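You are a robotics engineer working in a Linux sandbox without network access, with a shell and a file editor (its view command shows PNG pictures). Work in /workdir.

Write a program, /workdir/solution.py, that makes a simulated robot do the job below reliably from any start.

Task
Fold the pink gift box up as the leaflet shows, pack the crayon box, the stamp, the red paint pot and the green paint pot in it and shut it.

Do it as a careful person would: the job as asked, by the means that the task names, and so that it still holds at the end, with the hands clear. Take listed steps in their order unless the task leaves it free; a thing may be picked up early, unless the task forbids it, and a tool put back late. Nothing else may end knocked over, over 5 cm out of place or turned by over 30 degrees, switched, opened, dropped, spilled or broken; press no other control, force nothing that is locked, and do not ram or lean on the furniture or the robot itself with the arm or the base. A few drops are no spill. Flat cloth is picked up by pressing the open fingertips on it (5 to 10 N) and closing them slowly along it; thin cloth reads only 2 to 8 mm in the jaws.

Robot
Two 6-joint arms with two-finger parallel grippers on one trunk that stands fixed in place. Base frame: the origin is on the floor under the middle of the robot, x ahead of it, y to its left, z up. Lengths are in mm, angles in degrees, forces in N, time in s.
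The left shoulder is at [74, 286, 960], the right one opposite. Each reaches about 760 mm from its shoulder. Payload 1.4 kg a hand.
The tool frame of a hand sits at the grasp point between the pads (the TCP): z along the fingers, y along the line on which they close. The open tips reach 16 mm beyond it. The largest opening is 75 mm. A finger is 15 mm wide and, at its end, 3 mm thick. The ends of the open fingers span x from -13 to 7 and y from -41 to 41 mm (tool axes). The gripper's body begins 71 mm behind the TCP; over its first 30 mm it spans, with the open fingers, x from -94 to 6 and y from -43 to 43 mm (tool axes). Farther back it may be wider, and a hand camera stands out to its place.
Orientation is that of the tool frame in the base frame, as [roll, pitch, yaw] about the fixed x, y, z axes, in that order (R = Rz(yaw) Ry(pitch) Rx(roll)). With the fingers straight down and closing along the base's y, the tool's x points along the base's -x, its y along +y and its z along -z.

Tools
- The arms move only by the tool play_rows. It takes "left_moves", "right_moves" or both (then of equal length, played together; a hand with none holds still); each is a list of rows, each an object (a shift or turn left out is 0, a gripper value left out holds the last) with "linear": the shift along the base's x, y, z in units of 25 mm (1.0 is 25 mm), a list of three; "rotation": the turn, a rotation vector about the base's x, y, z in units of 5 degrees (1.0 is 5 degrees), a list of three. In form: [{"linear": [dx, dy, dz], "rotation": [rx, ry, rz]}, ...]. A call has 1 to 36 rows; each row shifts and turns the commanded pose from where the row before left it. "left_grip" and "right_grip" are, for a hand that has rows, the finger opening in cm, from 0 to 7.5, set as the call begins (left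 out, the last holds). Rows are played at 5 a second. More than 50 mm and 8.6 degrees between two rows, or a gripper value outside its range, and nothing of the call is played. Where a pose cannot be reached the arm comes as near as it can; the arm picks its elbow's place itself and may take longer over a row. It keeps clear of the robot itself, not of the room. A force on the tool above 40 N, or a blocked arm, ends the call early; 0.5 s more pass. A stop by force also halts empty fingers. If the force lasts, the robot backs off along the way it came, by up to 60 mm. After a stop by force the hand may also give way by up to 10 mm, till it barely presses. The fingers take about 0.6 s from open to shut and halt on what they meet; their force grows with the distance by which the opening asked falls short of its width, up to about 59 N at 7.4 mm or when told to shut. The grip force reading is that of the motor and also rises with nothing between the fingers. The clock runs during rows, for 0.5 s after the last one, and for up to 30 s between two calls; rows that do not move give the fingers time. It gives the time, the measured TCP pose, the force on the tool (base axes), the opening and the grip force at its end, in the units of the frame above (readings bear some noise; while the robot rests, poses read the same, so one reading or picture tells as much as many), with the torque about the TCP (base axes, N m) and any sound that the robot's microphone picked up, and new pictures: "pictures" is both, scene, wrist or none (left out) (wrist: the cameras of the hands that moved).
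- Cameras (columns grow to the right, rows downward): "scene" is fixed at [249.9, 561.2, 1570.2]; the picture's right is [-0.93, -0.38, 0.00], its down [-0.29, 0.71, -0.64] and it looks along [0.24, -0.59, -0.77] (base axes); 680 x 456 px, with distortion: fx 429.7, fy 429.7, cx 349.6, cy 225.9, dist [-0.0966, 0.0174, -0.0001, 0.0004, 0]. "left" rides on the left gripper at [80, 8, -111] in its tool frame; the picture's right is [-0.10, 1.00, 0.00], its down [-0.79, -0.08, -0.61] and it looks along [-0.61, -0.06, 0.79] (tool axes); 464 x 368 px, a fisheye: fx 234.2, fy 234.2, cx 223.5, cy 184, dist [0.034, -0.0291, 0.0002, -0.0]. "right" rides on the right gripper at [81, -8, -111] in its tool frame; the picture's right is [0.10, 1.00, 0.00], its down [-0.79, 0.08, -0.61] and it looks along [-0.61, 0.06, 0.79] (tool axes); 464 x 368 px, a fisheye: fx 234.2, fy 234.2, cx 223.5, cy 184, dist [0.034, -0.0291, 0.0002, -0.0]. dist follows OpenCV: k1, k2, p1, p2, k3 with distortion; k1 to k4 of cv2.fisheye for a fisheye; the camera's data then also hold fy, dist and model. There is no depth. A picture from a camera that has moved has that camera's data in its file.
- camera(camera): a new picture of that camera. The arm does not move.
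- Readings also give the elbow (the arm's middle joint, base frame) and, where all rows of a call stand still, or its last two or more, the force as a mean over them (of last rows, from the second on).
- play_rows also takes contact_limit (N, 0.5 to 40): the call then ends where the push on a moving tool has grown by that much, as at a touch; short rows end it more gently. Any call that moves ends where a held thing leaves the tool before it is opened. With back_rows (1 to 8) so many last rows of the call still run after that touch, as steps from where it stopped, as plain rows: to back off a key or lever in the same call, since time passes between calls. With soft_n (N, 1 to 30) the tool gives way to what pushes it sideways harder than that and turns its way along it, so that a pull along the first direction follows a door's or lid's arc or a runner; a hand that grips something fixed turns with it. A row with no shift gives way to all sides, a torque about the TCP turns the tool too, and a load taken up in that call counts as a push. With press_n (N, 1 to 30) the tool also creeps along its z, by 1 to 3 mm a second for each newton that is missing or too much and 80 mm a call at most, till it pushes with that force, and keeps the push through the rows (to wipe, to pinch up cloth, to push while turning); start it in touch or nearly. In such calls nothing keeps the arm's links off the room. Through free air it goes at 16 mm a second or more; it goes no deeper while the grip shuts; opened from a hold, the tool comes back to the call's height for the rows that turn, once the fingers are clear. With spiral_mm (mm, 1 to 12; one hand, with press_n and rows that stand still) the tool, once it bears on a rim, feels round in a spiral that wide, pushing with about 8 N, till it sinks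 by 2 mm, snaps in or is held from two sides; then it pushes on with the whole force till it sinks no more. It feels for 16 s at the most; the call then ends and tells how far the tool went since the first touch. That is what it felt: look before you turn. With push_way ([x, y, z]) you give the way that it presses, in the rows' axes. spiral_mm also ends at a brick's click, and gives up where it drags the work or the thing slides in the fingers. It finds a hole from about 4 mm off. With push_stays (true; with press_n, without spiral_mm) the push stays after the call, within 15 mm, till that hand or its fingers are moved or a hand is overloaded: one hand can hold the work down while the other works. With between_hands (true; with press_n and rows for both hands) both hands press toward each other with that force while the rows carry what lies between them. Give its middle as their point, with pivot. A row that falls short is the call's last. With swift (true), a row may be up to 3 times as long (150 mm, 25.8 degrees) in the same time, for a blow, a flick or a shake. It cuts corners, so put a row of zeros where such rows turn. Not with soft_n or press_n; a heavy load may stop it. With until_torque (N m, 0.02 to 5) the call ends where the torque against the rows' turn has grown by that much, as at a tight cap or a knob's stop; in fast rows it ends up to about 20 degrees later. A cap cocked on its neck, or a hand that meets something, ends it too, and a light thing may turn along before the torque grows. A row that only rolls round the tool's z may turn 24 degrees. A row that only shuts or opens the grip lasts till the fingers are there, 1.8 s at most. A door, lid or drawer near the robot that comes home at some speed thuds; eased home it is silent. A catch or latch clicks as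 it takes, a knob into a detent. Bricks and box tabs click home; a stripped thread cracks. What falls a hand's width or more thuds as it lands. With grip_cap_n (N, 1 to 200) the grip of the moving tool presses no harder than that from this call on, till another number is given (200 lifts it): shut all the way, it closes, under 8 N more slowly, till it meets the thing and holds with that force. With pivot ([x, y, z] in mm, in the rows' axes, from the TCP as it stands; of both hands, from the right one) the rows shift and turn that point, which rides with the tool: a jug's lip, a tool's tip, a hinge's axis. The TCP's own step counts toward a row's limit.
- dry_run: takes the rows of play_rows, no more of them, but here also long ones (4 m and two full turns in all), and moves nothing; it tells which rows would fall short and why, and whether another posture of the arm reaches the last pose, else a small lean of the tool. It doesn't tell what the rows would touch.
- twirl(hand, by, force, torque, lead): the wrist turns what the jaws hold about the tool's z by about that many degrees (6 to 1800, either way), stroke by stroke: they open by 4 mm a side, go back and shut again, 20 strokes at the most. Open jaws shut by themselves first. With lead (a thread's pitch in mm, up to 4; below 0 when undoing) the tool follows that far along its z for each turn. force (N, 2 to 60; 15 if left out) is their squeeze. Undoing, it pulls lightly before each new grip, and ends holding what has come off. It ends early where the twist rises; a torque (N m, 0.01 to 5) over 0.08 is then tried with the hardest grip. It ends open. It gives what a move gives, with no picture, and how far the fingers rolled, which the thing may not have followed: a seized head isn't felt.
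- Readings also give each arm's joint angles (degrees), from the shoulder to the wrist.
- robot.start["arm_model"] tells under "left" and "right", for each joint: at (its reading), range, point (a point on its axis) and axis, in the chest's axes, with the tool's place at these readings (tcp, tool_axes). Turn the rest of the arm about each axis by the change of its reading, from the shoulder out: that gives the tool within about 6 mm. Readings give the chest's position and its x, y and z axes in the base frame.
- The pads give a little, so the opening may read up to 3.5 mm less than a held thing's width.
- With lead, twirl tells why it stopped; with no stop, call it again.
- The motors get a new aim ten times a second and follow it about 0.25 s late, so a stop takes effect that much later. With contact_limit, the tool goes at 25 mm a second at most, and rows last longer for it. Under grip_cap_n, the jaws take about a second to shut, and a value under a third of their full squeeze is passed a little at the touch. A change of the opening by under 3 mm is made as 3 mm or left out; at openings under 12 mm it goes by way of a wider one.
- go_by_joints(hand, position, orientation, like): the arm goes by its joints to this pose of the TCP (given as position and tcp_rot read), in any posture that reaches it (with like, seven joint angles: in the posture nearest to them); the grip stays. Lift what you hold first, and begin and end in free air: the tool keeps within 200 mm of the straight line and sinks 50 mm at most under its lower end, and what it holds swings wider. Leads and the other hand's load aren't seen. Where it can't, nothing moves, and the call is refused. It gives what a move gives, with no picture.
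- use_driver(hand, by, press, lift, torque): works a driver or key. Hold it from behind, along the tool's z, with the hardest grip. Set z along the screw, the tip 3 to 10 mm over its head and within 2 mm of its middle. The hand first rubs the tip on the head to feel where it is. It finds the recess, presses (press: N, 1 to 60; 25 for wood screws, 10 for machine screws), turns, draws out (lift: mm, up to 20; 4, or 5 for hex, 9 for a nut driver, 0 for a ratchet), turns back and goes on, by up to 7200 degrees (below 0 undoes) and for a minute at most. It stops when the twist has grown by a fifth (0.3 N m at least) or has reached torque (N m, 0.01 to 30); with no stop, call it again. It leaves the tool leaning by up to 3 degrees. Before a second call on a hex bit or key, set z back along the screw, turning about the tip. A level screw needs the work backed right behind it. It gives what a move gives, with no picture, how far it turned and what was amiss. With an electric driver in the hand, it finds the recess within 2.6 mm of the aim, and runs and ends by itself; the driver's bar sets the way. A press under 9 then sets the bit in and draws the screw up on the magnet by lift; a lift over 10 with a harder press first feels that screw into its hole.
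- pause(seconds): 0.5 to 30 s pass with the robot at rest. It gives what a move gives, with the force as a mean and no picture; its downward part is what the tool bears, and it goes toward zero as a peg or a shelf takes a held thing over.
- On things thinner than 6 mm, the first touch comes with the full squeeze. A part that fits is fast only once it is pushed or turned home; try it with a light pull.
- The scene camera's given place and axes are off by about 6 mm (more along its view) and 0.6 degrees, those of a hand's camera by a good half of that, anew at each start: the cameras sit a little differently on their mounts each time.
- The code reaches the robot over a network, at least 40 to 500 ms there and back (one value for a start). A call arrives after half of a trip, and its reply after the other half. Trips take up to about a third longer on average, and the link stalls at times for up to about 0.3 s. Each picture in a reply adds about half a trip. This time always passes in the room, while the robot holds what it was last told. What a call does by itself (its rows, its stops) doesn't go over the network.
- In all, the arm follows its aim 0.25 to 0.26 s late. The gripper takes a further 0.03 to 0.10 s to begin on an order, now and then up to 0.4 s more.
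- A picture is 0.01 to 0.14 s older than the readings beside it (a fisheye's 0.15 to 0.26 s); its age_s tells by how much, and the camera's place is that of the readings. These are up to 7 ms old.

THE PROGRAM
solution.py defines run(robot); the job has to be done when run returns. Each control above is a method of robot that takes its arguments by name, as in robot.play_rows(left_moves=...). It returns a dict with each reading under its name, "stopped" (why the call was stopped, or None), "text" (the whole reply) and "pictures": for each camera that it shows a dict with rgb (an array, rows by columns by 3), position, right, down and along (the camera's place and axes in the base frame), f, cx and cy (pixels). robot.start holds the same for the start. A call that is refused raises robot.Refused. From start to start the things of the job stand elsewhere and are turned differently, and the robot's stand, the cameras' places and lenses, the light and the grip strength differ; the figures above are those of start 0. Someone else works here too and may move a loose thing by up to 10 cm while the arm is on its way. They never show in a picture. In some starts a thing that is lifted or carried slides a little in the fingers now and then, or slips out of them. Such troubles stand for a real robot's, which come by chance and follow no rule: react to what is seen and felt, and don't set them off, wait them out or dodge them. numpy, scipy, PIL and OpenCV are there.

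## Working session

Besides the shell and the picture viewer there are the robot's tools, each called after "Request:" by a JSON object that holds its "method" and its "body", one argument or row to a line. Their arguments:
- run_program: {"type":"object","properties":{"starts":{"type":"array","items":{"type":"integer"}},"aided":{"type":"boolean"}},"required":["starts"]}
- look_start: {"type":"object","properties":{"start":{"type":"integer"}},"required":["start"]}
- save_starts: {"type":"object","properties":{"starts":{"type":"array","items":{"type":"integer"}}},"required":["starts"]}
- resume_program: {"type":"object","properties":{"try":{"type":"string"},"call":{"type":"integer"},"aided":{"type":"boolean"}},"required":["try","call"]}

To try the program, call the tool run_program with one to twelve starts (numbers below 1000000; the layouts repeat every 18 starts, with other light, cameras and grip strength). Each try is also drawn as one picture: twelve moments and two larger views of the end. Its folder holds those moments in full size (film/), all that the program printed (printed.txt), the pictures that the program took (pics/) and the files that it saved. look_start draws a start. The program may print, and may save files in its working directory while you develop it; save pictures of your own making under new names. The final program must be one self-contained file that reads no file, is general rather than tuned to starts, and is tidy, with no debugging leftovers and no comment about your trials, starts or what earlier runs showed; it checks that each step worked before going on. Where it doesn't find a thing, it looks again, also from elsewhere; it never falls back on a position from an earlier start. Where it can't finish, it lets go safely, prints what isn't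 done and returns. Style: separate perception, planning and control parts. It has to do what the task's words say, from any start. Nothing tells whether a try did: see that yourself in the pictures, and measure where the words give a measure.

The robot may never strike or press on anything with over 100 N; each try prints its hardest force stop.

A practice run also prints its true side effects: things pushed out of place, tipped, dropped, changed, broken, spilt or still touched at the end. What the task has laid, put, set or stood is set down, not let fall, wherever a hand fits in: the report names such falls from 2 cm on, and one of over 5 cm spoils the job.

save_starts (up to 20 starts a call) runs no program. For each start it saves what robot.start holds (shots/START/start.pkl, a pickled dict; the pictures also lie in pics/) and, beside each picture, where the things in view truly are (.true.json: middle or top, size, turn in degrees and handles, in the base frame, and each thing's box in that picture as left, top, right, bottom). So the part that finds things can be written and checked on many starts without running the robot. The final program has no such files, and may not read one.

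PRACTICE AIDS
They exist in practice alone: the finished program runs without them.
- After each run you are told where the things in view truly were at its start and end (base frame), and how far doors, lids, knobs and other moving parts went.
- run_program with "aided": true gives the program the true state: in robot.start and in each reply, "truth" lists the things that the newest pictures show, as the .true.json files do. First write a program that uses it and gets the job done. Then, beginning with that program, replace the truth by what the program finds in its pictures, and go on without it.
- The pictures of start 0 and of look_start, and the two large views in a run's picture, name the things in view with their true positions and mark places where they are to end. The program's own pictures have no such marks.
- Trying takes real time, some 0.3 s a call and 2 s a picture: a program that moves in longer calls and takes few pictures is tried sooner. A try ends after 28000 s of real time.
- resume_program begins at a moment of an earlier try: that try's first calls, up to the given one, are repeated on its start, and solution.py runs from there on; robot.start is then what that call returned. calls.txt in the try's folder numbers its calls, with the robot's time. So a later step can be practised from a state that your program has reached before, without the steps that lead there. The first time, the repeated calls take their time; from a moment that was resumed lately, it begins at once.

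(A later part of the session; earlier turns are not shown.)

```bash
cd /workdir && cat src/1_see.py
```

```text
# ======================================================================================
# Perception
# ======================================================================================

FINGERTIP = vec(7, 2, 16)       # the corner of a finger that its camera sees; y is counted from the pad


def camera_mount(hand):
    side = mirror(hand)
    u, _, v = np.linalg.svd(np.array([[-0.098 * side, -0.787, -0.609], [0.995, -0.078 * side, -0.06 * side],
                                      [0, -0.612, 0.791]]))
    return vec(80, 8 * side, -111), u @ v


def sample(image, pixels, outside=np.nan):
    """The image's values at these pixels."""
    flat = pixels.reshape(-1, 2).astype(np.float32)
    padded = np.pad(flat, ((0, -len(flat) % 512 or 512), (0, 0))).reshape(-1, 512, 2)
    values = cv2.remap(image, padded, None, cv2.INTER_LINEAR, borderMode=cv2.BORDER_CONSTANT,
                       borderValue=(outside,) * 3)
    return values.reshape(-1, *image.shape[2:])[:len(flat)].reshape(*pixels.shape[:-1], *image.shape[2:])


def disc(size):
    return cv2.getStructuringElement(cv2.MORPH_ELLIPSE, (size, size))


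class View:
    """One picture, with its lens, its place and the colour measures that are read from it."""

    def __init__(self, picture):
        self.fisheye = picture['model'] == 'fisheye'
        self.k = np.array(picture['dist'], float)
        self.focal, self.centre = vec(picture['f'], picture['fy']), vec(picture['cx'], picture['cy'])
        u, _, v = np.linalg.svd(np.column_stack([picture['right'], picture['down'], picture['along']]))
        self.eye, self.axes = np.array(picture['position'], float), u @ v
        self.rgb = cv2.GaussianBlur(np.asarray(picture['rgb'], np.float32), (0, 0), 0.7)
        self.value = self.rgb.max(-1)
        magenta = self.rgb[..., 0] + self.rgb[..., 2] - 2 * self.rgb[..., 1]
        smooth = cv2.GaussianBlur(magenta, (0, 0), 1.2)
        grey = (smooth > -0.08 * self.value - 3) & (smooth < 0.24 * self.value + 5)
        dark = (grey & (self.value < 0.42 * np.percentile(self.value, 90))).astype(np.uint8)
        robot = cv2.dilate(cv2.morphologyEx(dark, cv2.MORPH_OPEN, disc(9)), disc(17)) & dark
        self.hidden = cv2.dilate(robot, disc(5)) > 0
        self.magenta = np.where(self.hidden, np.nan, magenta).astype(np.float32)
        pink = np.clip((magenta / (self.value + 60) - 0.04) / 0.08, 0, 1)
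        self.pink = cv2.GaussianBlur(np.where(self.hidden, 0, 2 * pink - 1).astype(np.float32), (0, 0), 2)

    def lens(self, points):
        """Pixels of points given in the camera's axes."""
        k = self.k
        if self.fisheye:
            radius = np.hypot(points[..., 0], points[..., 1]) + 1e-9
            angle = np.arctan2(radius, points[..., 2])
            bent = np.where(angle > 1.3, 9, angle * np.polyval([*k[::-1], 1], angle * angle))
            return points[..., :2] * (bent / radius)[..., None] * self.focal + self.centre
        flat = points[..., :2] / np.maximum(points[..., 2:], 1e-3)
        square = np.minimum((flat * flat).sum(-1, keepdims=True), 2.0)
        return flat * np.polyval([k[4], k[1], k[0], 1], square) * self.focal + self.centre

    def project(self, points):
        return self.lens((points - self.eye) @ self.axes)


def fingertip_error(view, hand, gap):
    """How far the fingertips lie from where the camera's given mount puts them, or None if unclear."""
    place, axes = camera_mount(hand)
    tips = np.array([FINGERTIP * [1, side, 1] + [0, side * gap / 2, 0] for side in (-1, 1)])
    found = []
    for x0, y0 in view.lens((tips - place) @ axes).round().astype(int) - [30, 22]:
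        patch = cv2.resize(view.value[y0:y0 + 56, x0:x0 + 60], None, fx=4, fy=4, interpolation=cv2.INTER_CUBIC)
        finger, ground = np.percentile(patch[-30:], 12), np.median(patch[:60])
        labels = cv2.connectedComponents((patch < (finger + ground) / 2).astype(np.uint8))[1]
        if ground - finger < 60 or not labels[-1].any():
            return None
        rows, columns = np.nonzero(labels == np.bincount(labels[-1][labels[-1] > 0]).argmax())
        top = rows.min()
        if top < 4 or np.ptp(columns[rows < top + 24]) > 50:
            return None
        found.append([x0 + (columns[rows < top + 10].mean() + 0.5) / 4 - 0.5, y0 + (top + 0.5) / 4 - 0.5])
    fit = least_squares(lambda shift: (view.lens((tips + shift - place) @ axes) - found).ravel(), np.zeros(3))
    return fit.x if abs(fit.fun).max() < 1 and np.linalg.norm(fit.x) < 16 else None


# Spread of an arm's errors: joint zeros, tool pose, give under torque, backlash, pose of the arm's foot.
ARM_SPREAD = np.array([[1, 1, 1, 3, 3, 3], [4, 4, 4, 0.5, 0.5, 0.5], [0.01, 0.1, 0.2, 0.5, 0.5, 0.5],
                       [0.01, 0.01, 0.01, 0.2, 0.3, 0.3], [8, 8, 8, 0.6, 0.6, 0.6]])


def erring_pose(errors, q, hand, torques):
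    """The true pose of the frame that carries the camera, given the arm's errors."""
    zeros, tool, give, backlash, foot = errors.reshape(5, 6) * ARM_SPREAD
    position, rotation = forward(q + zeros + give * torques + backlash * np.tanh(torques / 0.05), hand)
    base, tilt = shoulder(hand) - 60 * UP, turn(foot[3:])
    return base + tilt @ (position + rotation @ tool[:3] - base) + foot[:3], tilt @ rotation @ turn(tool[3:])


class Outline:
    """The edges of the box that a view should show: steps from pink to not pink, and cut edges on pink."""

    def __init__(self, view, box, angles, chosen):
        rotations, shifts = panel_frames(angles)
        self.origin = vec(box[0], box[1], TABLE)
        self.rotations, self.shifts = rot_z(box[2]) @ rotations, shifts @ rot_z(box[2]).T + self.origin
        frames = self.rotations[BLANK.frame[chosen]]
        point = np.einsum('nij,nj->ni', frames, BLANK.point[chosen]) + self.shifts[BLANK.frame[chosen]]
        out, face, slot = np.einsum('nij,nj->ni', frames, BLANK.out[chosen]), frames[..., 2], BLANK.slot[chosen]
        distance = np.linalg.norm(view.eye - point, axis=1)
        toward, along = (view.eye - point) / distance[:, None], np.cross(face, out)
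        across = unit(np.cross(along, toward))
        width = np.where(slot, 5 * abs((out * across).sum(1)), CARD * abs((face * across).sum(1)))
        beside = across * (width / 2 + 2.5 * distance / view.focal[0])[:, None]
        hits = BLANK.first_hit(self.rotations, self.shifts, view.eye,
                               np.vstack([point, point - beside, point + beside])).reshape(3, -1)
        before, behind = np.isfinite(hits[1]), np.isfinite(hits[2])
        cut_shows = BLANK.cut[chosen] & ((toward * out).sum(1) > 0.15) | slot
        step = (before != behind) & (abs((along * toward).sum(1)) < 0.93)
        line = before & behind & cut_shows & (width * view.focal[0] / distance > 1.3)
        keep = (step | line) & (hits[0] > 1 - 4 / distance)
        across *= np.where(before, 1, -1)[:, None]
        point += across * (width * np.where(line, 0, np.where(cut_shows, -0.17, 0.5)))[:, None]
        self.point, self.across, self.line = point[keep], across[keep], line[keep]
        self.rides_on = BLANK.rides_on[chosen][keep]
        self.pixel = view.project(self.point)
        self.tangent = view.project(self.point + along[keep]) - self.pixel
        self.normal = unit(self.tangent)[:, ::-1] * [1, -1]
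        self.scale = ((view.project(self.point + self.across) - self.pixel) * self.normal).sum(1)
        self.normal *= np.sign(self.scale)[:, None]
        self.scale = abs(self.scale)
        self.width = width[keep] * self.scale

    def measure(self, view, span):
        """Per point: how far off (pixels) the best edge within span lies, if there is one, and if it is in sight."""
        span = np.broadcast_to(span, len(self.point))
        offsets = np.arange(-np.ceil(span.max(initial=1)), np.ceil(span.max(initial=1)) + 0.1, 0.5)
        centre = self.pixel[:, None] + self.normal[:, None] * offsets[:, None]
        reach = (self.normal * np.where(self.line, self.width / 2 + 2.2, 2)[:, None])[:, None]
        near, middle, far = (sample(view.magenta, centre + k * reach) for k in (-1, 0, 1))
        rim, line = np.minimum(near, far), self.line[:, None]
        response = np.where(line, (near + far) / 2 - middle, near - far)
        clear = np.where(line, (rim > 15) & (rim - middle > 0.2 * (rim + 20)),
                         (near > 12) & (near - far > 0.45 * (abs(near) + abs(far) + 20)))
        away = abs(offsets) / span[:, None]
        merit = np.where(clear & (away <= 1), response * (1 - 0.4 * away ** 2), 0)
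        best = merit.argmax(1)
        peak = np.where(clear & (abs(offsets - offsets[best][:, None]) < 2.1), response, 0)
        weight = np.maximum(peak - 0.7 * peak.max(1, keepdims=True), 0)
        return (weight @ offsets / (weight.sum(1) + 1e-9), merit.max(1) > 0,
                np.isfinite(response[:, len(offsets) // 2]))

    def coverage(self, view):
        """The length (pixels) of the picture's edges that this outline accounts for, less what it shows in vain."""
        error, found, in_sight = self.measure(view, 3.0)
        ends = (self.pixel + self.normal * error[:, None])[:, None] + self.tangent[:, None] * [[-3], [3]]
        canvas = np.zeros(view.value.shape, np.float32)
        for chosen, worth in ((~found, -0.4), (found, 0.6), (found & (abs(error) < 2), 0.85), (found & (abs(error) < 1), 1)):
            cv2.polylines(canvas, ends[chosen & in_sight].round().astype(np.int32), False, worth, 4)
        return canvas.sum() / 5

    def slopes(self, view):
        """How each point's pixel moves with the camera's pose, and with the box's pose and its angles."""
        def about(origin):
            return np.radians(np.cross(self.point - origin, self.across))

        columns = [self.across[:, 0], self.across[:, 1], about(self.origin)[:, 2]]
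        for j, (_, point, out) in enumerate(HINGES.values()):
            rotation = self.rotations[j + 1]
            swing = about(rotation @ vec(*point, 0) + self.shifts[j + 1]) @ rotation @ vec(out[1], -out[0], 0)
            columns.append(swing * self.rides_on[:, j])
        scale = self.scale[:, None]
        return -np.hstack([self.across, about(view.eye)]) * scale, np.column_stack(columns) * scale


def search_box(view, box, angles, reach, swing, fine=False):
    """The box's place within reach and swing that best parts pink from not pink, and how well it does."""
    outline = Outline(view, box, angles, slice(None, None, 2))
    point, across = outline.point[~outline.line] - outline.origin, outline.across[~outline.line]
    step = 4 if fine else 10
    grid = np.arange(-np.ceil(reach / step), np.ceil(reach / step) + 1) * step
    shifts = np.stack(np.meshgrid(grid, grid, [0]), -1).reshape(-1, 1, 3)
    best = (-np.inf, box)
    for yaw in np.arange(-np.ceil(swing * 3 / step), np.ceil(swing * 3 / step) + 1) * step / 3:
        inside, outside = (
            sample(view.pink, view.project((point + k * step * across) @ rot_z(yaw).T + outline.origin + shifts), 0)
            for k in (-1, 1))
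        score = (np.minimum(inside, -outside) + 0.5 * (inside - outside)).sum(1) / (2 * len(point))
        score -= 0.02 * ((shifts[:, 0] ** 2).sum(1) / reach ** 2 + (yaw / swing) ** 2)
        if score.max() > best[0]:
            best = (score.max(), box + [*shifts[score.argmax(), 0, :2], yaw])
    return best if fine else search_box(view, best[1], angles, 10, 3, True)


class Estimate:
    """A Kalman filter over both arms' errors, the box's place (x, y, yaw) and its panels' angles."""

    ARM = {'left': slice(0, 30), 'right': slice(30, 60)}
    BOX, ANGLES, SHAPE, SLOP = slice(60, 63), slice(63, 77), slice(60, 77), slice(77, 83)

    def __init__(self):
        self.mean = np.zeros(83)
        self.cov = np.diag(np.r_[np.ones(60), 400, 400, 16, np.full(14, 0.1), np.ones(6)])
        self.tip_errors = {hand: [] for hand in HANDS}
        self.unsure = {}

    @property
    def box(self):
        return self.mean[self.BOX].copy()

    def box_frame(self):
        return vec(*self.box[:2], TABLE), rot_z(self.box[2])

    def angle(self, name):
        return self.mean[self.ANGLES][PANELS.index(name)]

    def tool_pose(self, q, hand):
        position, rotation = erring_pose(self.mean[self.ARM[hand]], q, hand, gravity_torques(q, hand))
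        return position + rotation @ np.median(self.tip_errors[hand] or [np.zeros(3)], 0), rotation

    def _reset(self, index, value, spread):
        self.mean[index], self.cov[index, :], self.cov[:, index] = value, 0, 0
        self.cov[index, index] = spread ** 2

    def box_moved(self, spread, to=None):
        """The box may have shifted by about this much, from where it was or from where it was taken to."""
        if to is not None:
            self.mean[self.BOX] = to
        self.cov[self.BOX, self.BOX] += np.diag([spread, spread, spread / 3]) ** 2

    def panel_moved(self, name, guess, low=None, high=None, spread=4):
        """The panel should now stand at about guess; with low and high, the next views search that range."""
        self._reset(63 + PANELS.index(name), guess, spread)
        if low is not None:
            self.unsure[name,] = np.arange(low, high + 1, 2.0)[:, None]

    def panels_moved(self, names, choices):
        """These panels stand at one of these sets of angles, most likely the first. The next views choose."""
        for name, guess in zip(names, choices[0]):
            self.panel_moved(name, guess)
        self.unsure[names] = np.array(choices, float)

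    def _place_camera(self, view, state, q, hand, torques):
        """Puts the view where this state has it, and tells how its pose changes with the arm's errors."""
        place, axes = camera_mount(hand)

        def camera(errors):
            position, rotation = erring_pose(errors, q, hand, torques)
            return position + rotation @ place, rotation @ axes

        errors = state[self.ARM[hand]]
        eye, frame = camera(errors)
        view.eye, view.axes = eye + state[self.SLOP][:3], turn(state[self.SLOP][3:]) @ frame
        nudged = [camera(errors + 0.01 * nudge) for nudge in np.eye(30)]
        return np.array([[*(e - eye), *turn_of(f @ frame.T)] for e, f in nudged]).T / 0.01

    def locate(self, view, hand, q):
        """Puts a hand camera's view where the arm's estimated errors have it."""
        self._place_camera(view, self.mean * (np.arange(83) < 77), q, hand, gravity_torques(q, hand))
        return view

    def _fit(self, view, state, arm, chosen, spans):
        """Moves the state until the chosen edges fit the view. Gives it with its covariance."""
        prior = np.linalg.inv(self.cov)
        for span in spans:
            camera_slopes = self._place_camera(view, state, *arm)
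            outline = Outline(view, state[self.BOX], state[self.ANGLES], chosen)
            error, found, _ = outline.measure(view, span)
            by_camera, by_shape = outline.slopes(view)
            slopes = np.zeros((len(error), len(state)))
            slopes[:, self.ARM[arm[1]]], slopes[:, self.SLOP] = by_camera @ camera_slopes, by_camera
            slopes[:, self.SHAPE] = by_shape
            step = np.zeros(len(state))
            for loose in (span, span / 2.5, span / 5):
                misfit = (error - slopes @ step) / max(loose, 0.8)
                weight = found / (1 + misfit ** 2) ** 2 / (1 + outline.scale ** 2 + (span / 4) ** 2)
                information = prior + slopes.T @ (slopes * weight[:, None])
                step = np.linalg.solve(information, slopes.T @ (weight * error) - prior @ (state - self.mean))
            state = state + step
        self._place_camera(view, state, *arm)
        return state, np.linalg.inv(information)

    @staticmethod
    def _support(view, box, angles, chosen, span):
        """How many of the chosen edge points are found, and how many are in sight."""
        error, found, in_sight = Outline(view, box, angles, chosen).measure(view, span)
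        return (found * in_sight * (1 - 0.5 * (error / span) ** 2)).sum(), in_sight.sum()

    def _scan(self, view, state, names):
        """The best supported choice of angles for some panels, or None where the view doesn't show them.

        A panel can mimic the edges behind it, so a choice far from the guess must also explain more of the picture.
        """
        index = [PANELS.index(name) for name in names]
        own, shapes = BLANK.rides_on[:, index].any(1), np.tile(state[self.ANGLES], (len(self.unsure[names]), 1))
        shapes[:, index] = self.unsure[names]
        off = abs(shapes - self.mean[self.ANGLES])[:, index].max(1)
        merit = np.array([self._support(view, state[self.BOX], shape, own, 3.0) for shape in shapes]) @ [1, -0.3] - off / 30
        best = max(np.argmax(np.where(off < 15, merit, -np.inf)), np.argmax(merit),
                   key=lambda i: Outline(view, state[self.BOX], shapes[i], own | self._steady()).coverage(view))
        return shapes[best, index] if merit[best] > 3 else None

    def _steady(self):
        return ~BLANK.rides_on[:, [PANELS.index(name) for names in self.unsure for name in names]].any(1)

    def _match(self, view, arm):
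        """The state that fits the view's steady edges, and the share of them that it explains."""
        state, own = self.mean.copy(), self.ARM[arm[1]]
        camera_slopes = self._place_camera(view, state, *arm)
        doubt = np.sqrt(np.diag(camera_slopes @ self.cov[own, own] @ camera_slopes.T)[3:].sum() * 25
                        + np.diag(self.cov)[self.BOX] @ [0.5, 0.5, 4])
        spans = (10, 6, 4, 3)
        if doubt > 6:
            state[self.BOX] = search_box(view, self.box, state[self.ANGLES], min(3 * doubt, 140), min(doubt, 30))[1]
            spans = (22, 16, 12) + spans
        state, _ = self._fit(view, state, arm, self._steady(), spans)
        found, in_sight = self._support(view, state[self.BOX], state[self.ANGLES], self._steady(), 2.5)
        return state, found / max(in_sight, 30)

    def absorb(self, view, hand, q, gap):
        """Takes in a hand camera's view. False, with the box left where it was, if the view does not show it."""
        tip_error = fingertip_error(view, hand, gap) if gap > 45 else None
        if tip_error is not None:
            self.tip_errors[hand].append(tip_error)
        for i, spread in enumerate((0.6, 0.6, 0.6, 0.12, 0.12, 0.12)):
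            self._reset(77 + i, 0, spread)
        arm, cov = (q, hand, gravity_torques(q, hand)), self.cov.copy()
        state, share = self._match(view, arm)
        if share < 0.6:
            self.box_moved(35)
            elsewhere, its_share = self._match(view, arm)
            if its_share > max(0.65, share + 0.15):
                state, share = elsewhere, its_share
            else:
                self.cov = cov
        if share < 0.45:
            return False
        self._place_camera(view, state, *arm)
        for names in sorted(self.unsure, key=lambda names: PANELS.index(names[0])):
            choice = self._scan(view, state, names)
            if choice is not None:
                del self.unsure[names]
                for name, angle in zip(names, choice):
                    state[63 + PANELS.index(name)] = angle
                    self.panel_moved(name, angle)
        self.mean, self.cov = self._fit(view, state, arm, self._steady(), (4, 3, 3))
        drift = np.r_[np.zeros(63), np.full(14, 0.1), np.zeros(6)]
        drift[self.ARM[hand]][:6] = (0.04 / ARM_SPREAD[0]) ** 2
        self.cov += np.diag(drift)
        return True


def plan_view(view, image, xs, ys, height, outside=0):
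    """The image as it lies on a level plane this far above the table, with rows along x and columns along y."""
    x, y = np.meshgrid(xs, ys, indexing='ij')
    return sample(image, view.project(np.stack([x, y, np.full(x.shape, TABLE + height)], -1)), outside)


def table_edge(scene):
    """The x of the table's near edge: where the top's colour begins."""
    xs, ys = np.arange(150, 560, 3.0), np.arange(-100, 600, 5.0)
    colours = np.log(plan_view(scene, scene.rgb, xs, ys, 0) + 8)
    top = np.median(colours[(plan_view(scene, scene.magenta, xs, ys, 0) < -8) & (xs[:, None] > 340)], 0)
    shade = (colours - top).mean(-1)
    alike = (np.linalg.norm(colours - top - shade[..., None], axis=-1) < 0.06) & (abs(shade) < 0.5)
    share = cv2.morphologyEx(alike.astype(np.uint8), cv2.MORPH_OPEN, disc(5)).mean(1)
    return xs[np.argmax(share > 0.05)]


# Hue and how far it may be off, least and most saturation.
COLOURS = {'red': (0, 16, 0.5, 1), 'green': (130, 42, 0.36, 1), 'yellow': (51, 14, 0.42, 1),
           'wood': (28, 19, 0.17, 0.64), 'white': (0, 180, 0, 0.3)}
GLOSSY = 'yellow'       # a lamp's glare may bleach a part of it


def coloured(view, name):
    """For each pixel, how surely it shows this colour on a face that is turned up to the light."""
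    hue, saturation, value = cv2.split(cv2.cvtColor(view.rgb, cv2.COLOR_RGB2HSV))
    middle, off, least, most = COLOURS[name]
    lit = {'green': 0.2, 'red': 0.4}.get(name, 0.6) * np.percentile(value, 90)
    shows = (abs(wrap(hue - middle)) <= off) & (saturation >= least) & (saturation <= most)
    if name == GLOSSY:
        glare = value > 0.93 * value.max()
        patches = cv2.connectedComponents(glare.astype(np.uint8))[1]
        shows |= np.isin(patches, patches[shows & glare])
    return shows * np.minimum(value / lit, 1).astype(np.float32) ** 2


def find_good(view, good, near, reach):
    """The foot and the yaw of a thing within reach of a place and at its level, or None."""
    step = 1.5 if reach < 100 else 2.5
    half = int((good.length / 2 + 20) / step)
    grid = np.arange(-half - int(reach / step), half + int(reach / step) + 1) * step
    rim, middle = (plan_view(view, coloured(view, name), near[0] + grid, near[1] + grid, near[2] + good.height)
                   for name in (good.rim, good.middle))
    x, y = np.mgrid[-half:half + 1, -half:half + 1] * step

    def share(image, zone):
        return cv2.matchTemplate(image, (zone / zone.sum()).astype(np.float32), cv2.TM_CCORR)

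    best = (0.85 if good.rim == good.middle else 1.05, None)
    for yaw in range(0, good.period or 1, 3 if reach < 100 else 10):
        along, across = (abs(x * axis[0] + y * axis[1]) for axis in (cos_sin(yaw), cos_sin(yaw + 90)))
        depth = np.minimum(good.length / 2 - along, good.width / 2 - across)
        band, core = 6, 13
        if not good.period:
            depth, band, core = good.width / 2 - np.hypot(x, y), 4, 4.5
        on_rim, in_middle = share(rim, (depth >= 0) & (depth < band)), share(middle, depth >= core)
        score = (on_rim + in_middle - 0.6 * share(rim, (depth < 0) & (depth > -6))) * (np.minimum(on_rim, in_middle) > 0.3)
        if score.max() > best[0]:
            i, j = np.unravel_index(score.argmax(), score.shape)
            best = (score.max(), (near + [grid[i + half], grid[j + half], 0], yaw))
    return best[1]
```

```bash
cd /workdir && cat src/2_plan.py
```

```text
# ======================================================================================
# Planning: the hands' paths, in the box frame
# ======================================================================================

TIP = vec(0, 0, 16)
BASE_FRAME = np.zeros(3)
SQUEEZE = 12

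# A spot of the tool is at a point, with the tool in an attitude, and the tool exerts a force through a bearing spot.
Station = namedtuple('Station', 'point attitude spot force bearing', defaults=(TIP, None, None))
# One move through stations, with the jaws' opening, the longest step, the grip's cap and rows of rest at its end.
Stroke = namedtuple('Stroke', 'stations gap pace cap rest', defaults=(None, 45, 200, 0))

FLAP_DEPTHS = {'side': 45.3, 'wing': 36.8, 'flap': 35.8, 'top': 48.9}


def attitude(camera, toward=(0, 1), lean=0):
    """Fingers down, with the camera on one side of them and the hand leaning toward a side."""
    x = vec(camera[0], camera[1], 0)
    return turn(lean * np.cross(UP, vec(toward[0], toward[1], 0))) @ np.column_stack([x, np.cross(-UP, x), -UP])


def pad(tool, side, gap):
    """The tip of the pad of the finger that is on this side."""
    return vec(0, np.sign(tool[:2, 1] @ side[:2]) * gap / 2, 16)


def placed(station, box):
    """The pose of the tool at a station, in the base frame."""
    rotation = rot_z(box[2]) @ station.attitude
    return vec(box[0], box[1], TABLE) + rot_z(box[2]) @ station.point - rotation @ station.spot, rotation


def least_margin(strokes, hand, box):
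    return min(joint_margin(placed(station, box), hand) for stroke in strokes for station in stroke.stations)


def within_reach(station, hand, box):
    """The station, with the hand leaning toward its shoulder as far as it takes to get there."""
    toward = rot_z(-box[2]) @ unit((shoulder(hand) - placed(station, box)[0]) * [1, 1, 0])
    leaning = [station._replace(attitude=turn(lean * np.cross(UP, toward)) @ station.attitude)
               for lean in range(0, 25, 4)]
    return max(leaning, key=lambda choice: min(joint_margin(placed(choice, box), hand), 8))


def crease_of(name):
    """A point on the crease of a panel whose parent lies flat, the way out from it, and the panel's depth."""
    _, point, out = HINGES[name]
    return vec(*point, CARD / 2), vec(*out, 0), FLAP_DEPTHS[name.strip('-+')]


PINCH_LEAN, PINCH_GRIP = 25, 18
PINCH_STALL = 138       # the fold beyond which closing jaws would drag the pinning finger along


def pinch_round(name, angle, end, side, force):
    """One finger pins the card while the other draws the panel's edge up and over by a lean of the hand.

    Once the panel stands high enough the jaws overfold it to end; an upright one is also pressed down by leaning
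    back. Gives the strokes and whether they overfold it.
    """
    origin, out, depth = crease_of(name)
    back = min(50, 70 - depth * cos_sin(angle)[0])
    heel, press = origin - out * back + UP * CARD / 2, -UP * force

    def rise(lean):
        return np.degrees(np.arcsin(min(0.95, cos_sin(angle)[1] + back / depth * cos_sin(lean)[1])))

    def span(lean, above):
        return min(depth * cos_sin(above)[0] + back * cos_sin(lean)[0], 75)

    def pinned(lean, gap, force=None, share=0.0, shift=0):
        tool = attitude(side * np.cross(out, UP), -out, lean)
        spot = pad(tool, -out, gap)
        return Station(heel + shift, tool, spot, force, spot * [1, 1 - 2 * share, 1])

    last, upright = rise(PINCH_LEAN) > 56, angle >= 60
    gap = span(PINCH_LEAN, rise(PINCH_LEAN)) - (2 if last else 7)
    if upright:
        gap = span(PINCH_LEAN, angle - PINCH_LEAN)
    elif last:
        gap = max(gap, span(PINCH_LEAN, 56) - 2)

    def held(lean):
        return gap if upright else max(gap, span(lean, rise(lean)))

    strokes = [Stroke([pinned(-2.5, 75, shift=UP * z) for z in (22 + depth * cos_sin(angle)[1], 8)], 75),
               Stroke([pinned(-2.5, 75, press * k, 0.4) for k in (0, 0.05, 0.2, 0.5, 1)], pace=20),
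               Stroke([pinned(-2.5, held(0), press, 0.2)], gap, 30, PINCH_GRIP),
               Stroke([pinned(lean, held(lean), press) for lean in np.linspace(0, PINCH_LEAN, 10)[1:]],
                      None, 49, PINCH_GRIP)]
    if last:
        fold = PINCH_STALL if upright else end
        shut = (CARD / 2 * (1 + cos_sin(fold)[0]) + back * cos_sin(fold)[1]) / cos_sin(fold - PINCH_LEAN)[1]
        strokes += [Stroke([pinned(PINCH_LEAN, g, press - 2 * out)], g, 8, PINCH_GRIP)
                    for g in np.linspace(gap, shut, int(np.ceil((gap - shut) / 13)) + 1)[1:]]
    if upright:
        radius = np.linalg.norm([back, CARD / 2] - shut * cos_sin(PINCH_LEAN) * [1, -1])
        for fold in np.linspace(PINCH_STALL, end, 3)[1:]:
            run, height = radius * cos_sin(fold - 3) + [back, -CARD / 2]
            g, lean = np.hypot(run, height), np.degrees(np.arctan2(height, run))
            strokes.append(Stroke([pinned(lean, g, press, 0.35)], g, 15, PINCH_GRIP, 1))
        strokes += [Stroke([], cap=PINCH_GRIP, rest=30), Stroke([pinned(PINCH_LEAN, shut, press * 0.8, 0.1)], shut, 25)]
    elif last:
        strokes[-1] = strokes[-1]._replace(rest=8)
    wide = 68 if last else 75
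    return strokes + [Stroke([pinned(20, wide, press * 0.6)], wide, 49),
                      Stroke([pinned(15, wide, -3 * UP), pinned(15, wide, shift=12 * UP),
                              pinned(0, wide, shift=75 * UP)], pace=40)], last


def drag(box, shift):
    """The open fingertips press on the flat blank and take it along by this shift. In the base frame."""
    start, tool = vec(*box[:2], CARD), attitude((0, 1))
    goal, press = start + shift, -12 * UP
    return [Stroke([Station(start + UP * z, tool) for z in (60, 8)], 60),
            Stroke([Station(start, tool, force=press * k) for k in (0, 0.3, 1)], pace=20),
            Stroke([Station(goal, tool, force=press + 4 * unit(shift))], pace=15, rest=1),
            Stroke([Station(goal, tool, force=press * 0.3)] + [Station(goal + UP * z, tool) for z in (10, 80)], 75, 30)]


def wall_grip(name, angle, side, height):
    """The station at which the jaws are on the two faces of a raised side wall, this far from its crease."""
    origin, out, _ = crease_of(name)
    angle = np.clip(angle, 84, 96)
    return Station(origin + height * (cos_sin(angle) @ [out, UP]), attitude((0, side), out, 90 - angle))


def slide_path(grip, box, goals):
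    """Stations in the base frame that take the gripped box through these places."""
    stations = []
    for goal in goals:
        for place in np.linspace(box, goal, int(abs((goal - box) / [40, 40, 8]).max()) + 2)[1:]:
            stations.append(Station(vec(*place[:2], 0) + rot_z(place[2]) @ grip.point, rot_z(place[2]) @ grip.attitude))
        box = goal
    return stations


def gripped_box(grip, station, near):
    """Where the box is if the hand has it in this grip at this station in the base frame."""
    yaw = near[2] + turn_of(rot_z(-near[2]) @ station.attitude @ grip.attitude.T)[2]
    return vec(*(station.point - rot_z(yaw) @ grip.point)[:2], yaw)


def hold_down(place, tool, force):
    """The shut jaws press on the box's floor: the strokes that begin the hold, and those that end it."""
    point = vec(*place, CARD)
    above = [Station(point - tool[:, 2] * away, tool) for away in (100, 12)]
    pressing = [Station(point, tool, force=-UP * force * k) for k in (0, 0.1, 0.25, 0.5, 0.75, 1)]
    return [Stroke(above, 0), Stroke(pressing, pace=25)], [Stroke(pressing[::-2] + above[::-1], pace=35)]


def brace(force, shut=61):
    """One finger pins the floor and the other sets a side upright, as a stop for the front wall.

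    Gives the strokes that begin the hold, and those that end it.
    """
    tool, heel = attitude((0, -1), (-0.17, -0.985), 25), vec(28, -45, CARD)

    def pinning(gap, z=0, share=None):
        return Station(heel + UP * z, tool, pad(tool, vec(-1, 0), gap) + [6, 0, 0],
                       None if share is None else -UP * force * share)

    above = [pinning(75, z) for z in (100, 12)]
    pressing = [pinning(75, 0, share) for share in (0, 0.1, 0.25, 0.5, 0.75, 1)]
    return ([Stroke(above, 75), Stroke(pressing, pace=25), Stroke([pinning(shut, 0, 1)], shut, 8, 14)],
            [Stroke(pressing[-1:], 75), Stroke(pressing[::-2] + above[::-1], pace=35)])


def ear_fold(name, side_angle, ear_angle):
    """One finger swings an ear in. Then the jaws pinch it toward its side wall.

    A back ear is pinched tighter and longer: if it stands out over the back wall, that jams under it.
    """
    across, along = (1 if name[-1] == '+' else -1), (1 if 'front' in name else -1)
    tool, wide = attitude((0, along), (0, along), 25), 52
    shut, rest = (14, 2) if 'front' in name else (10, 15)

    def behind(angle, clear, push, gap=wide):
        angles = {'side' + name[-1]: side_angle, name: angle}
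        flat = vec(across * 116, along * np.interp(angle, [20, 90], [117 + 4 * along, 109 + 2 * along]), -clear)
        point = panel_point(name, flat, angles)
        inward = panel_point(name, flat + UP, angles) - point
        return Station(vec(*point[:2], 13), tool, pad(tool, vec(-across, 0), gap + 3) - [4, 0, 0],
                       push * inward * [1, 1, 0])

    def astride(gap, y):
        return Station(vec(across * (87 + 25 * cos_sin(side_angle)[0]), along * y, 13), tool,
                       pad(tool, vec(across, 0), gap), vec(0, -along, 0))

    def raised(station, z):
        return station._replace(point=station.point + UP * z)

    first, last, begun = behind(ear_angle, 26, 0, 0), behind(75, 16, 0, 40), min(ear_angle + 15, 60)
    return [Stroke([raised(first, 70), raised(first, 30), first], 0), Stroke([behind(begun, 8, 1)], wide, 12),
            Stroke([behind(angle, 8, 2) for angle in np.linspace(begun, 90, 5)[1:]], pace=15),
            Stroke([astride(34, 66)], 34, 12, 20), Stroke([astride(24, 60)], 24, 8, 20),
            Stroke([astride(shut, 56)], shut, 8, 20, rest), Stroke([astride(30, 62)], 30),
            Stroke([astride(34, 84), last, raised(last, 85)], 40, 25)]


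def strip_edge(angles):
    """Y and Z of the free edge of the strip that becomes the front wall."""
    return panel_point('inner', (0, 170.2, 0), angles)[1:]


def strip_lift(angles):
    """A pad pushes on the strip's edge and lifts it by friction, till it springs back no lower than a fingertip."""
    tool, edge = attitude((1, 0), (0, 1), 10), strip_edge(angles)
    spot = pad(tool, vec(0, 1), 44) - [3, 0, 0]
    bite = min(edge[1], 10)
    start = vec(0, edge[0] + 12, edge[1] - bite)
    ground = -UP * (3 if bite < 10 else 0)
    first, lifting = np.degrees(np.arctan2(edge[1], edge[0] - 76.5)), []
    for angle in np.linspace(first + 2, 72, 14):
        out, up = np.interp(angle, [5, 30], [93, 89]) * cos_sin(angle)
        push = np.interp(angle, [15, 50], [8, 4.5])
        lifting.append(Station(vec(0, 76.5 + out, up - bite), tool, spot, vec(0, -push, 1)))
    clear = lifting[-1]._replace(force=None)
    return [Stroke([Station(start + UP * z, tool, spot) for z in (70, 15)], 44),
            Stroke([Station(start, tool, spot, ground)], pace=20, rest=1),
            Stroke([Station(start - [0, 12, 0], tool, spot, ground / 2 - [0, push, 0]) for push in (2, 5, 8)],
                   pace=15, rest=1),
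            Stroke(lifting, pace=15),
            Stroke([clear, clear._replace(point=vec(0, 135, 85)), clear._replace(point=vec(0, 170, 115))], 60, 25)]


def on_strip(point, lean, gap, force=None):
    """The tip of the finger nearer to the box's middle is at a point (Y, Z) and exerts a force (Y, Z)."""
    tool = attitude((1, 0), (0, 1), lean)
    return Station(vec(0, *point), tool, pad(tool, vec(0, -1), gap + 3) - [3, 0, 0],
                   None if force is None else vec(0, *force))


def wall_raise(angles):
    """One finger pushes the lifted strip up against its stop; the other trails outside."""
    start = np.maximum(strip_edge(angles) + [14, -20], 24)
    first = np.degrees(np.arctan2(start[1], start[0] - 76.5))
    rising = [on_strip([76.5, CARD / 2] + np.interp(angle, [first, first + 25], [84, 63]) * cos_sin(angle), 26, 46,
                       3 * cos_sin(angle + 90) - [0, 1]) for angle in np.linspace(min(first + 5, 70), 80, 5)]
    return [Stroke([on_strip(start + [25, 50], 26, 46), on_strip(start, 26, 46)], 46, 40), Stroke(rising, pace=20)]


def bent_wall_raise(angles):
    """The same for a strip that is bent already. Gives the strokes and the bend that they leave it with."""
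    def touch(front, push=None, clear=0):
        more = 0.4 * (front - angles['front'])
        posed = {'front': front, 'top': min(angles['top'] + more, 88), 'inner': angles['inner'] + more}
        return on_strip(panel_point('inner', (0, 152, -2.8 - clear), posed)[1:], 22, 46,
                        push and push * cos_sin(min(sum(posed.values()) + 65, 250)))

    first, last = angles['front'], 86
    rising = [touch(front, push) for front, push in np.linspace([first, 1], [last, 6], 6)]
    return ([Stroke([touch(first, clear=55), touch(first, clear=12)], 46, 35), Stroke(rising, pace=12)],
            min(angles['top'] + angles['inner'] + 0.8 * (last - first), 140))


def wall_roll(first):
    """That finger lays the strip over the ears and swings it home, while the other comes to back the wall.

    It bears close to the wall's top at first, so that the outer crease is overfolded before the inner one gives.
    """
    def tip(bend, flat):
        posed = {'front': 90, 'top': min(0.88 * bend, 88), 'inner': bend - min(0.88 * bend, 88)}
        return panel_point('inner', (0, flat, -2.8), posed)[1:]

    strokes = []
    for bend in np.arange(164, first - 8, -8)[::-1]:
        lean = np.interp(bend, [80, 165], [24, 0])
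        gap = 46 if bend < 75 else (76 - tip(max(bend - 12, 90), 157)[0]) / cos_sin(lean)[0]
        push = np.interp(bend, [12, 28, 90, 108], [4, 7, 10, 11]) * cos_sin(180 + bend)
        down = np.interp(bend, [110, 140], [0, 6])
        bearing = tip(bend, np.interp(bend, [0, 108, 150], [141, 146, 158]))
        strokes.append(Stroke([on_strip(bearing, lean, gap, np.minimum(push, [0, -down]) - [1, 0])], gap, 12, 50))
    return strokes


def astride_wall(z):
    """The open jaws are about the doubled wall, with their tips at this height."""
    return on_strip((52, z), 0, 25, (0, -3))


def wall_squeeze():
    """The jaws shut on the foot of the doubled wall, which brings its tabs over their slots."""
    return [Stroke([on_strip((59, 10), 0, 17, (0, -2))], 17, 8, 50),
            Stroke([on_strip((67, 10), 0, 9, (0, -1))], 0, 8, 50, 2)]


def wall_seat():
    """Pushing down while their grip eases, the jaws drag the tabs into the slots."""
    return ([Stroke([on_strip((67, 7), 0, 9, (0, -push)) for push in (8, 17, 25)], 0, 20, 50, 1)]
            + [Stroke([], 0, cap=cap, rest=3) for cap in (32, 22, 13)])


def wall_release():
    return [Stroke([on_strip((67, 5), 0, 9, (0, -1))], 0, 25, 13), Stroke([], 30),
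            Stroke([on_strip((56.5, z), 0, 30) for z in (12, 110)], pace=30)]


def wall_press(force):
    """Both fingertips press on the front wall's top, over the tabs."""
    tool, top, spot = attitude((0, 1)), vec(0, 72, 48), TIP + [2, 0, 0]
    above = [Station(top + UP * z, tool, spot) for z in (35, 8)]
    pressing = [Station(top, tool, spot, -UP * force * k) for k in (0.1, 0.3, 0.6, 1)]
    return [Stroke(above, 70), Stroke(pressing, pace=15, rest=2), Stroke(pressing[::-2] + above[::-1], pace=35)]


def lid_lift(angles):
    """The jaws take the flap by its faces and lift the lid, till it springs back no lower than a fingertip."""
    def gripping(back, reach=19, force=None):
        posed = {'back': back, 'lid': angles['lid'], 'flap': angles['flap']}
        return Station(panel_point('flap', (0, -264.7 - reach, 0), posed),
                       attitude((1, 0), (0, 1), sum(posed.values()) - 90), force=force)

    first, eased = angles['back'], 17
    lifting = [gripping(back, force=1.5 * UP) for back in np.linspace(first, 44, 6)[1:]]
    return [Stroke([gripping(first, 78), gripping(first, 50)], 32), Stroke([gripping(first)], pace=12),
            Stroke([], 0, cap=20), Stroke(lifting, pace=35, cap=20, rest=1),
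            Stroke([gripping(eased)], pace=35, cap=20), Stroke([], 60), Stroke([gripping(eased, 70)], pace=35)]


LID_TOOL = attitude((1, 0), (0, 1), -30)
LID_GAP = 70
TUCK_SLOPE = 159        # the lid's slope at which the flap's edge swings in just above the front wall


def on_lid(slope, gap, push=0.0, clear=0.0):
    """The leading finger bears on the lid, with back wall and lid bent by slope in all.

    Shut fingers stay near its edge. Open ones move toward its hinge, so that the other comes behind the back wall.
    """
    back, bearing = min(0.88 * slope, 89), max(slope, 72)
    edge = panel_point('lid', (0, -264.7, -CARD / 2), {'back': back, 'lid': slope - back})
    inset = np.interp(slope, [95, 125], [28, 89 if gap else 33]) * vec(0, *cos_sin(-bearing))
    return Station(edge + inset - clear * vec(0, *cos_sin(90 - bearing)), LID_TOOL,
                   pad(LID_TOOL, vec(0, 1), gap + 5) + [2, 0, 0], push * vec(0, *cos_sin(90 - slope)))


def lid_approach(slope, gap):
    behind = on_lid(slope, gap, clear=24)
    return [Stroke([behind._replace(point=behind.point - 70 * LID_TOOL[:, 2]), behind], gap, 40)]


def lid_push(first, last, gap, push=2):
    slopes = np.linspace(first, last, int(abs(last - first) / 8) + 2)[1:]
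    return [Stroke([on_lid(slope, gap, push) for slope in slopes], pace=25, rest=1)]


def astride_lid(y, slope, forward, down):
    """One fingertip, at this Y, holds the lid down to this slope, while the other one backs the box."""
    hinge = panel_point('lid', (0, -121.6, 0), {'back': 87})
    z = hinge[2] + CARD / 2 + 62 * np.tan(np.radians(180 - slope))
    return Station(vec(0, y, z), LID_TOOL, pad(LID_TOOL, vec(0, 1), LID_GAP) + [2, 0, 0], vec(0, forward, -down))


def lid_press(y):
    """That fingertip presses the lid home and keeps it there while the creases settle. Then the hand leaves."""
    clear = astride_lid(y - 3, 178, 0, 0)
    return [Stroke([astride_lid(y, 180, 1, down) for down in (7, 11)], pace=10, rest=35),
            Stroke([astride_lid(y, 180, 0, 4), clear], pace=12),
            Stroke([clear._replace(point=clear.point - away * LID_TOOL[:, 2]) for away in (25, 110)], pace=25)]


def fence(y, z):
    """The shut fingers, leaning away from the box, have their tips here."""
    tool = attitude((1, 0), (0, 1), 45)
    return Station(vec(0, y, z), tool, pad(tool, vec(0, -1), 6) + [2, 0, 0])


def shoehorn(y, push=0.0):
    """The shut fingers stand upright just above the front wall, and their side bears on the flap's edge."""
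    tool = attitude((1, 0), (0, 1), np.interp(y, [66, 84], [12, 0]))
    return Station(vec(0, y, 55), tool, TIP + [2, 0, 0], vec(0, -push, -0.2 * push))


def flap_tuck(depth):
    """The shoehorn's Y, the lid's slope and the flap's push: first the flap is bent in, then the lid is lowered."""
    bending = [(y, TUCK_SLOPE, np.interp(y, [66, 86], [3.5, 0])) for y in (92, 84, 77, 71, depth + 1, depth)]
    return bending + [(depth, slope, 3.5) for slope in range(TUCK_SLOPE + 3, 175, 3)]


def holding(good, place, heading, force=None):
    """The jaws are about a thing whose foot is at this place, with the camera toward the heading."""
    camera = cos_sin(heading)
    return Station(place + UP * good.grip, attitude(camera, camera, good.lean), TIP + [2, 0, 0], force)


def pick_up(good, place, heading):
    """The strokes that take a thing from above and lift it."""
    above, grip, lifted = (holding(good, place + UP * z, heading) for z in (50, 0, 62 - place[2]))
    return [Stroke([above], min(good.width + 24, 75), rest=1), Stroke([grip], pace=20, rest=1),
            Stroke([], 0, cap=SQUEEZE, rest=3), Stroke([lifted], pace=30, cap=SQUEEZE)]


def best_heading(good, place, yaw, others):
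    """The heading from which the right hand can take a thing with its fingers clear of the others, or None."""
    def merit(heading):
        fingers = place[:2] + np.outer([-1, 1], cos_sin(heading + 90)) * (good.width / 2 + 14)
        room = min([np.linalg.norm(fingers - other[:2], axis=1).min() for other in others] + [42])
        return room + margins[heading] / 8 - abs(wrap(heading - 180)) / 45

    margins = {heading: least_margin(pick_up(good, place, heading), 'right', BASE_FRAME)
               for heading in np.arange(0, 360, good.period or 30) + yaw}
    return max([heading for heading in margins if margins[heading] > 7], key=merit, default=None)


def draw_nearer(good, place, yaw):
    """Both fingertips go behind a thing that lies too far off, and draw it toward the right shoulder."""
    away = unit((place - shoulder('right'))[:2])
    offs = np.arange(4) * 90 + yaw - np.degrees(np.arctan2(away[1], away[0]))
    face = np.argmin(abs(wrap(offs)))
    if good.period:
        away = cos_sin(90 * face + yaw)
    depth, breadth = (good.width, good.length) if face % 2 else (good.length, good.width)
    tool = attitude(-away, -away, 25)

    def behind(distance, z):
        station = Station(place + [*(away * (depth / 2 + distance)), z], tool, TIP + [7, 0, 0])
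        return within_reach(station, 'right', BASE_FRAME)

    return [Stroke([behind(24, 55)], breadth / 2), Stroke([behind(24, 7)], pace=20, rest=1),
            Stroke([behind(-50, 7)], pace=15, rest=1), Stroke([behind(-30, 9), behind(-30, 60)], pace=30)]


def put_down(good, box):
    """The strokes that set a held thing at its place in the box, and those that leave it there."""
    def over(z, force=None):
        return holding(good, vec(*good.place, CARD + z), 0, force)

    return ([Stroke([over(62)], pace=35, cap=SQUEEZE),
             Stroke([over(12), over(0, -2.5 * UP)], pace=18, cap=SQUEEZE, rest=1)],
            [Stroke([over(0)], good.width + 9, rest=1),
             Stroke([over(35), within_reach(over(70), 'right', box)], pace=30, rest=1)])


def viewpoints(target, hand, box, height=120):
    """Reachable stations from which the hand's camera sees a point, the best reachable first."""
    stations = [Station(vec(*(target - 45 * cos_sin(heading)), height), attitude(cos_sin(heading)))
                for heading in range(0, 360, 45)]
    margins = [joint_margin(placed(station, box), hand) for station in stations]
    return [stations[i] for i in np.argsort(margins)[::-1] if margins[i] > 9]


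def box_places(edge):
    """The ways (x, y, yaw) that the box is slid, within the arms' reach and with its near panels on the table."""
    x, pivot, close = max(385, edge + 140), max(345, edge + 100), max(358, edge + 60)
    return {'wing': [vec(x, 380, 0)],
            'turn': [vec(x - 10, 380, -20), vec(pivot, 350, -55), vec(pivot, 300, -125), vec(x, 220, -170),
                     vec(x, 200, -180)],
            'front': [vec(close, 135, -180)], 'pack': [vec(close, 55, -180)]}


def overhead(x, y, z, heading=180):
    return [Stroke([Station(vec(x, y, z), attitude(cos_sin(heading)))], 75, rest=1)]
```

```bash
cd /workdir && cat src/3_act.py
```

```text
# ======================================================================================
# Control: playing strokes on soft arms
# ======================================================================================

LONGEST_PULL = 0.085    # m by which a command may lie beyond the tool before the arm counts as blocked


class Halted(Trouble):
    """A move ended early."""


class Arms:
    """Moves the hands to true poses, allowing for the arms' estimated errors and for their give."""

    def __init__(self, robot, estimate):
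        self.robot, self.estimate, self.readings = robot, estimate, robot.start
        self.command = {hand: self.read_pose(hand) for hand in HANDS}
        self.holds, self.adrift, self.clicks = {}, set(), 0

    def read_pose(self, hand):
        roll, pitch, yaw = self.readings[hand + '_tcp_rot']
        return vec(*self.readings[hand + '_position']), rot_z(yaw) @ rot_y(pitch) @ rot_x(roll)

    def joints(self, hand):
        return inverse(self.read_pose(hand), hand)

    def gap(self, hand):
        return self.readings[hand + '_finger_gap']

    def station(self, hand, box, spot=TIP):
        """Where the hand is, in the frame of this box."""
        position, rotation = self.estimate.tool_pose(self.joints(hand), hand)
        back = rot_z(-box[2])
        return Station(back @ (position + rotation @ spot - [box[0], box[1], TABLE]), back @ rotation, spot)

    def picture(self, camera):
        """A picture is older than the readings, so it is taken once the hands have come to rest."""
        for _ in range(4):
            before, self.readings = self.readings, self.robot.pause(seconds=0.5)
            if all(np.allclose(before[hand + '_position'], self.readings[hand + '_position'], 0, 2) for hand in HANDS):
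                break
        return View(self.robot.camera(camera=camera)['pictures'][camera])

    def settle(self, hand):
        """A stop leaves the commanded pose known only roughly. In free air a move by the joints makes it exact."""
        if hand in self.adrift:
            pose, now = self.read_pose(hand), self.readings
            with suppress(self.robot.Refused):
                self.readings = self.robot.go_by_joints(
                    hand=hand, position=list(now[hand + '_position']), orientation=list(now[hand + '_tcp_rot']),
                    like=list(now[hand + '_joint angles']))
                self.command[hand] = pose
                self.adrift.remove(hand)

    def aim(self, hand, station, box):
        """The pose to command so that the hand truly is at the station and exerts its force."""
        position, rotation = wanted = placed(station, box)
        for _ in range(3):
            reached = self.estimate.tool_pose(inverse((position, rotation), hand), hand)
            position, rotation = position + wanted[0] - reached[0], wanted[1] @ reached[1].T @ rotation
        q = inverse((position, rotation), hand)
        if station.force is not None:
            bearing = station.spot if station.bearing is None else station.bearing
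            give = lever_arms(q, hand, position + rotation @ bearing) @ rot_z(box[2]) @ station.force / JOINT_STIFFNESS
            pull = np.linalg.norm(give @ lever_arms(q, hand, position))
            q = q + np.degrees(give) * min(1, LONGEST_PULL / (pull + 1e-9))
        return forward(np.clip(q, JOINT_LOW, JOINT_HIGH), hand)

    def _rows(self, hand, poses, pace):
        """The pose after each row on the way through these poses. Wide turns follow the joints, without sinking."""
        rows, last = [], self.command[hand]
        for pose in poses:
            between = []
            if np.linalg.norm(turn_of(pose[1] @ last[1].T)) > 25:
                floor = [-np.inf, -np.inf, min(last[0][2], pose[0][2])]
                joints = np.linspace(inverse(last, hand), inverse(pose, hand), 5)[1:-1]
                between = [(np.maximum(p, floor), r) for p, r in (forward(q, hand) for q in joints)]
            for step in between + [pose]:
                shift, rotation = step[0] - last[0], turn_of(step[1] @ last[1].T)
                count = int(max(np.linalg.norm(shift) / pace, np.linalg.norm(rotation) / 8.4)) + 1
                rows += [(last[0] + shift * k, turn(rotation * k) @ last[1]) for k in np.linspace(0, 1, count + 1)[1:]]
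                last = step
        return rows

    def _call(self, hand, rows, stroke):
        """Plays up to 36 rows, keeps track of the commanded poses, and gives the reason for an early end, if any."""
        starts, other = [self.command[hand]] + rows, other_hand(hand)
        moves = [{'linear': ((b[0] - a[0]) / 25).tolist(), 'rotation': (turn_of(b[1] @ a[1].T) / 5).tolist()}
                 for a, b in zip(starts, rows)]
        grip = {} if stroke.gap is None else {hand + '_grip': float(np.clip(stroke.gap, 0, 75)) / 10}
        resting = self.read_pose(other)
        try:
            self.readings = self.robot.play_rows(**{hand + '_moves': moves}, **grip, grip_cap_n=stroke.cap)
        except self.robot.Refused as refusal:
            return str(refusal)
        self.clicks += self.readings['text'].count('click')
        if self.readings['stopped']:
            self.command, self.adrift = {hand: self.read_pose(hand), other: resting}, set(HANDS)
            return self.readings['stopped']
        short = re.search(r'out of reach.*?row (\d+)', self.readings['text'])
        if short:
            pressing = np.linalg.norm(self.readings[hand + '_ft_force']) > 10
            self.command[hand] = starts[int(short[1]) - 1] if pressing else self.read_pose(hand)
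            self.adrift.add(hand)
            return 'out of reach'
        self.command[hand] = rows[-1]
        return None

    def _send(self, hand, poses, stroke):
        """Goes through commanded poses. A stop slackens the other hand too, so its hold is then taken up again."""
        other = other_hand(hand)
        held = self.command[other]
        rows = self._rows(hand, poses, stroke.pace) + [poses[-1]] * stroke.rest
        for first in range(0, len(rows), 36):
            stopped = self._call(hand, rows[first:first + 36], stroke)
            if stopped:
                if other in self.holds and self.command[other] is not held:
                    self._call(other, self._rows(other, [held], 20)[:36], Stroke([]))
                return stopped
        return None

    def play(self, hand, strokes, box=None, carrying=False):
        """Plays strokes that are given in the frame of the box as it is estimated, or of another one."""
        box = self.estimate.box if box is None else box
        for stroke in strokes:
            poses = [self.aim(hand, station, box) for station in stroke.stations] or [self.command[hand]]
            for tries_left in range(4, -1, -1):
                stopped = self._send(hand, poses, stroke)
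                if not stopped:
                    break
                if carrying or 'left the tool' not in stopped or not tries_left:
                    raise Halted(f'the {hand} hand was halted ({stopped})')
                poses = poses[np.argmin([np.linalg.norm(pose[0] - self.command[hand][0]) for pose in poses]):]

    def hold(self, hand, begin, end):
        """Begins a hold, which lasts till let_go plays the strokes that end it."""
        self.play(hand, begin)
        self.holds[hand] = end

    def let_go(self, hand):
        self.play(hand, self.holds.pop(hand, []))

    def _make_up(self, hand, goal, box, extra, most):
        """Where the hand has got to, and the extra force that makes up for most of its lag."""
        position, rotation = self.read_pose(hand)
        levers = lever_arms(self.joints(hand), hand, position + rotation @ goal.spot) @ rot_z(box[2])
        here = self.station(hand, box, goal.spot).point
        extra = extra + 0.8e-3 * np.linalg.solve(levers.T @ (levers / JOINT_STIFFNESS[:, None]), goal.point - here)
        return here, extra * min(1, most / (np.linalg.norm(extra) + 1e-9))

    def steer(self, hand, stations, extra, most=6):
        """Goes to one station after another, making up for each lag at the next. Gives the extra force so learnt."""
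        for goal in stations:
            self.play(hand, [Stroke([goal._replace(force=goal.force + extra)], pace=10, rest=1)])
            extra = self._make_up(hand, goal, self.estimate.box, extra, most)[1]
        return extra

    def follow(self, hand, strokes, most=11):
        """Pushes along strokes of one station each, against a load that is known only roughly.

        The aim stays two stations ahead of the hand, and a hand that lags pushes harder, by up to most.
        Tells whether it got to the end.
        """
        box, extra, reached, stuck = self.estimate.box, np.zeros(3), 0, 0
        path = [stroke.stations[0] for stroke in strokes]
        while stuck < 7:
            ahead = min(reached + 2, len(path) - 1)
            goal = path[ahead]
            self.play(hand, [strokes[ahead]._replace(stations=[goal._replace(force=goal.force + extra)])])
            if ahead == len(path) - 1:
                return True
            here, extra = self._make_up(hand, goal, box, extra, most)
            gain = np.argmin([np.linalg.norm(station.point - here) for station in path[reached:ahead + 2]])
            reached, stuck = reached + gain, 0 if gain else stuck + 1
        return False

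    def withdraw(self, hand, gap):
        """Opens the jaws and lifts the hand straight up from where it is."""
        here = self.station(hand, BASE_FRAME)
        above = within_reach(here._replace(point=vec(*here.point[:2], max(here.point[2] + 30, 90))), hand, BASE_FRAME)
        for stroke in Stroke([here._replace(point=here.point + 2 * UP)], gap), Stroke([above], pace=25):
            with suppress(Halted):
                self.play(hand, [stroke], BASE_FRAME)

    def attempt(self, hand, strokes, box=None, gap=None):
        """Plays the strokes and tells whether they ran through. If not, the hand is withdrawn with that gap."""
        try:
            self.play(hand, strokes, box)
        except Halted:
            self.withdraw(hand, gap)
            return False
        return True
```

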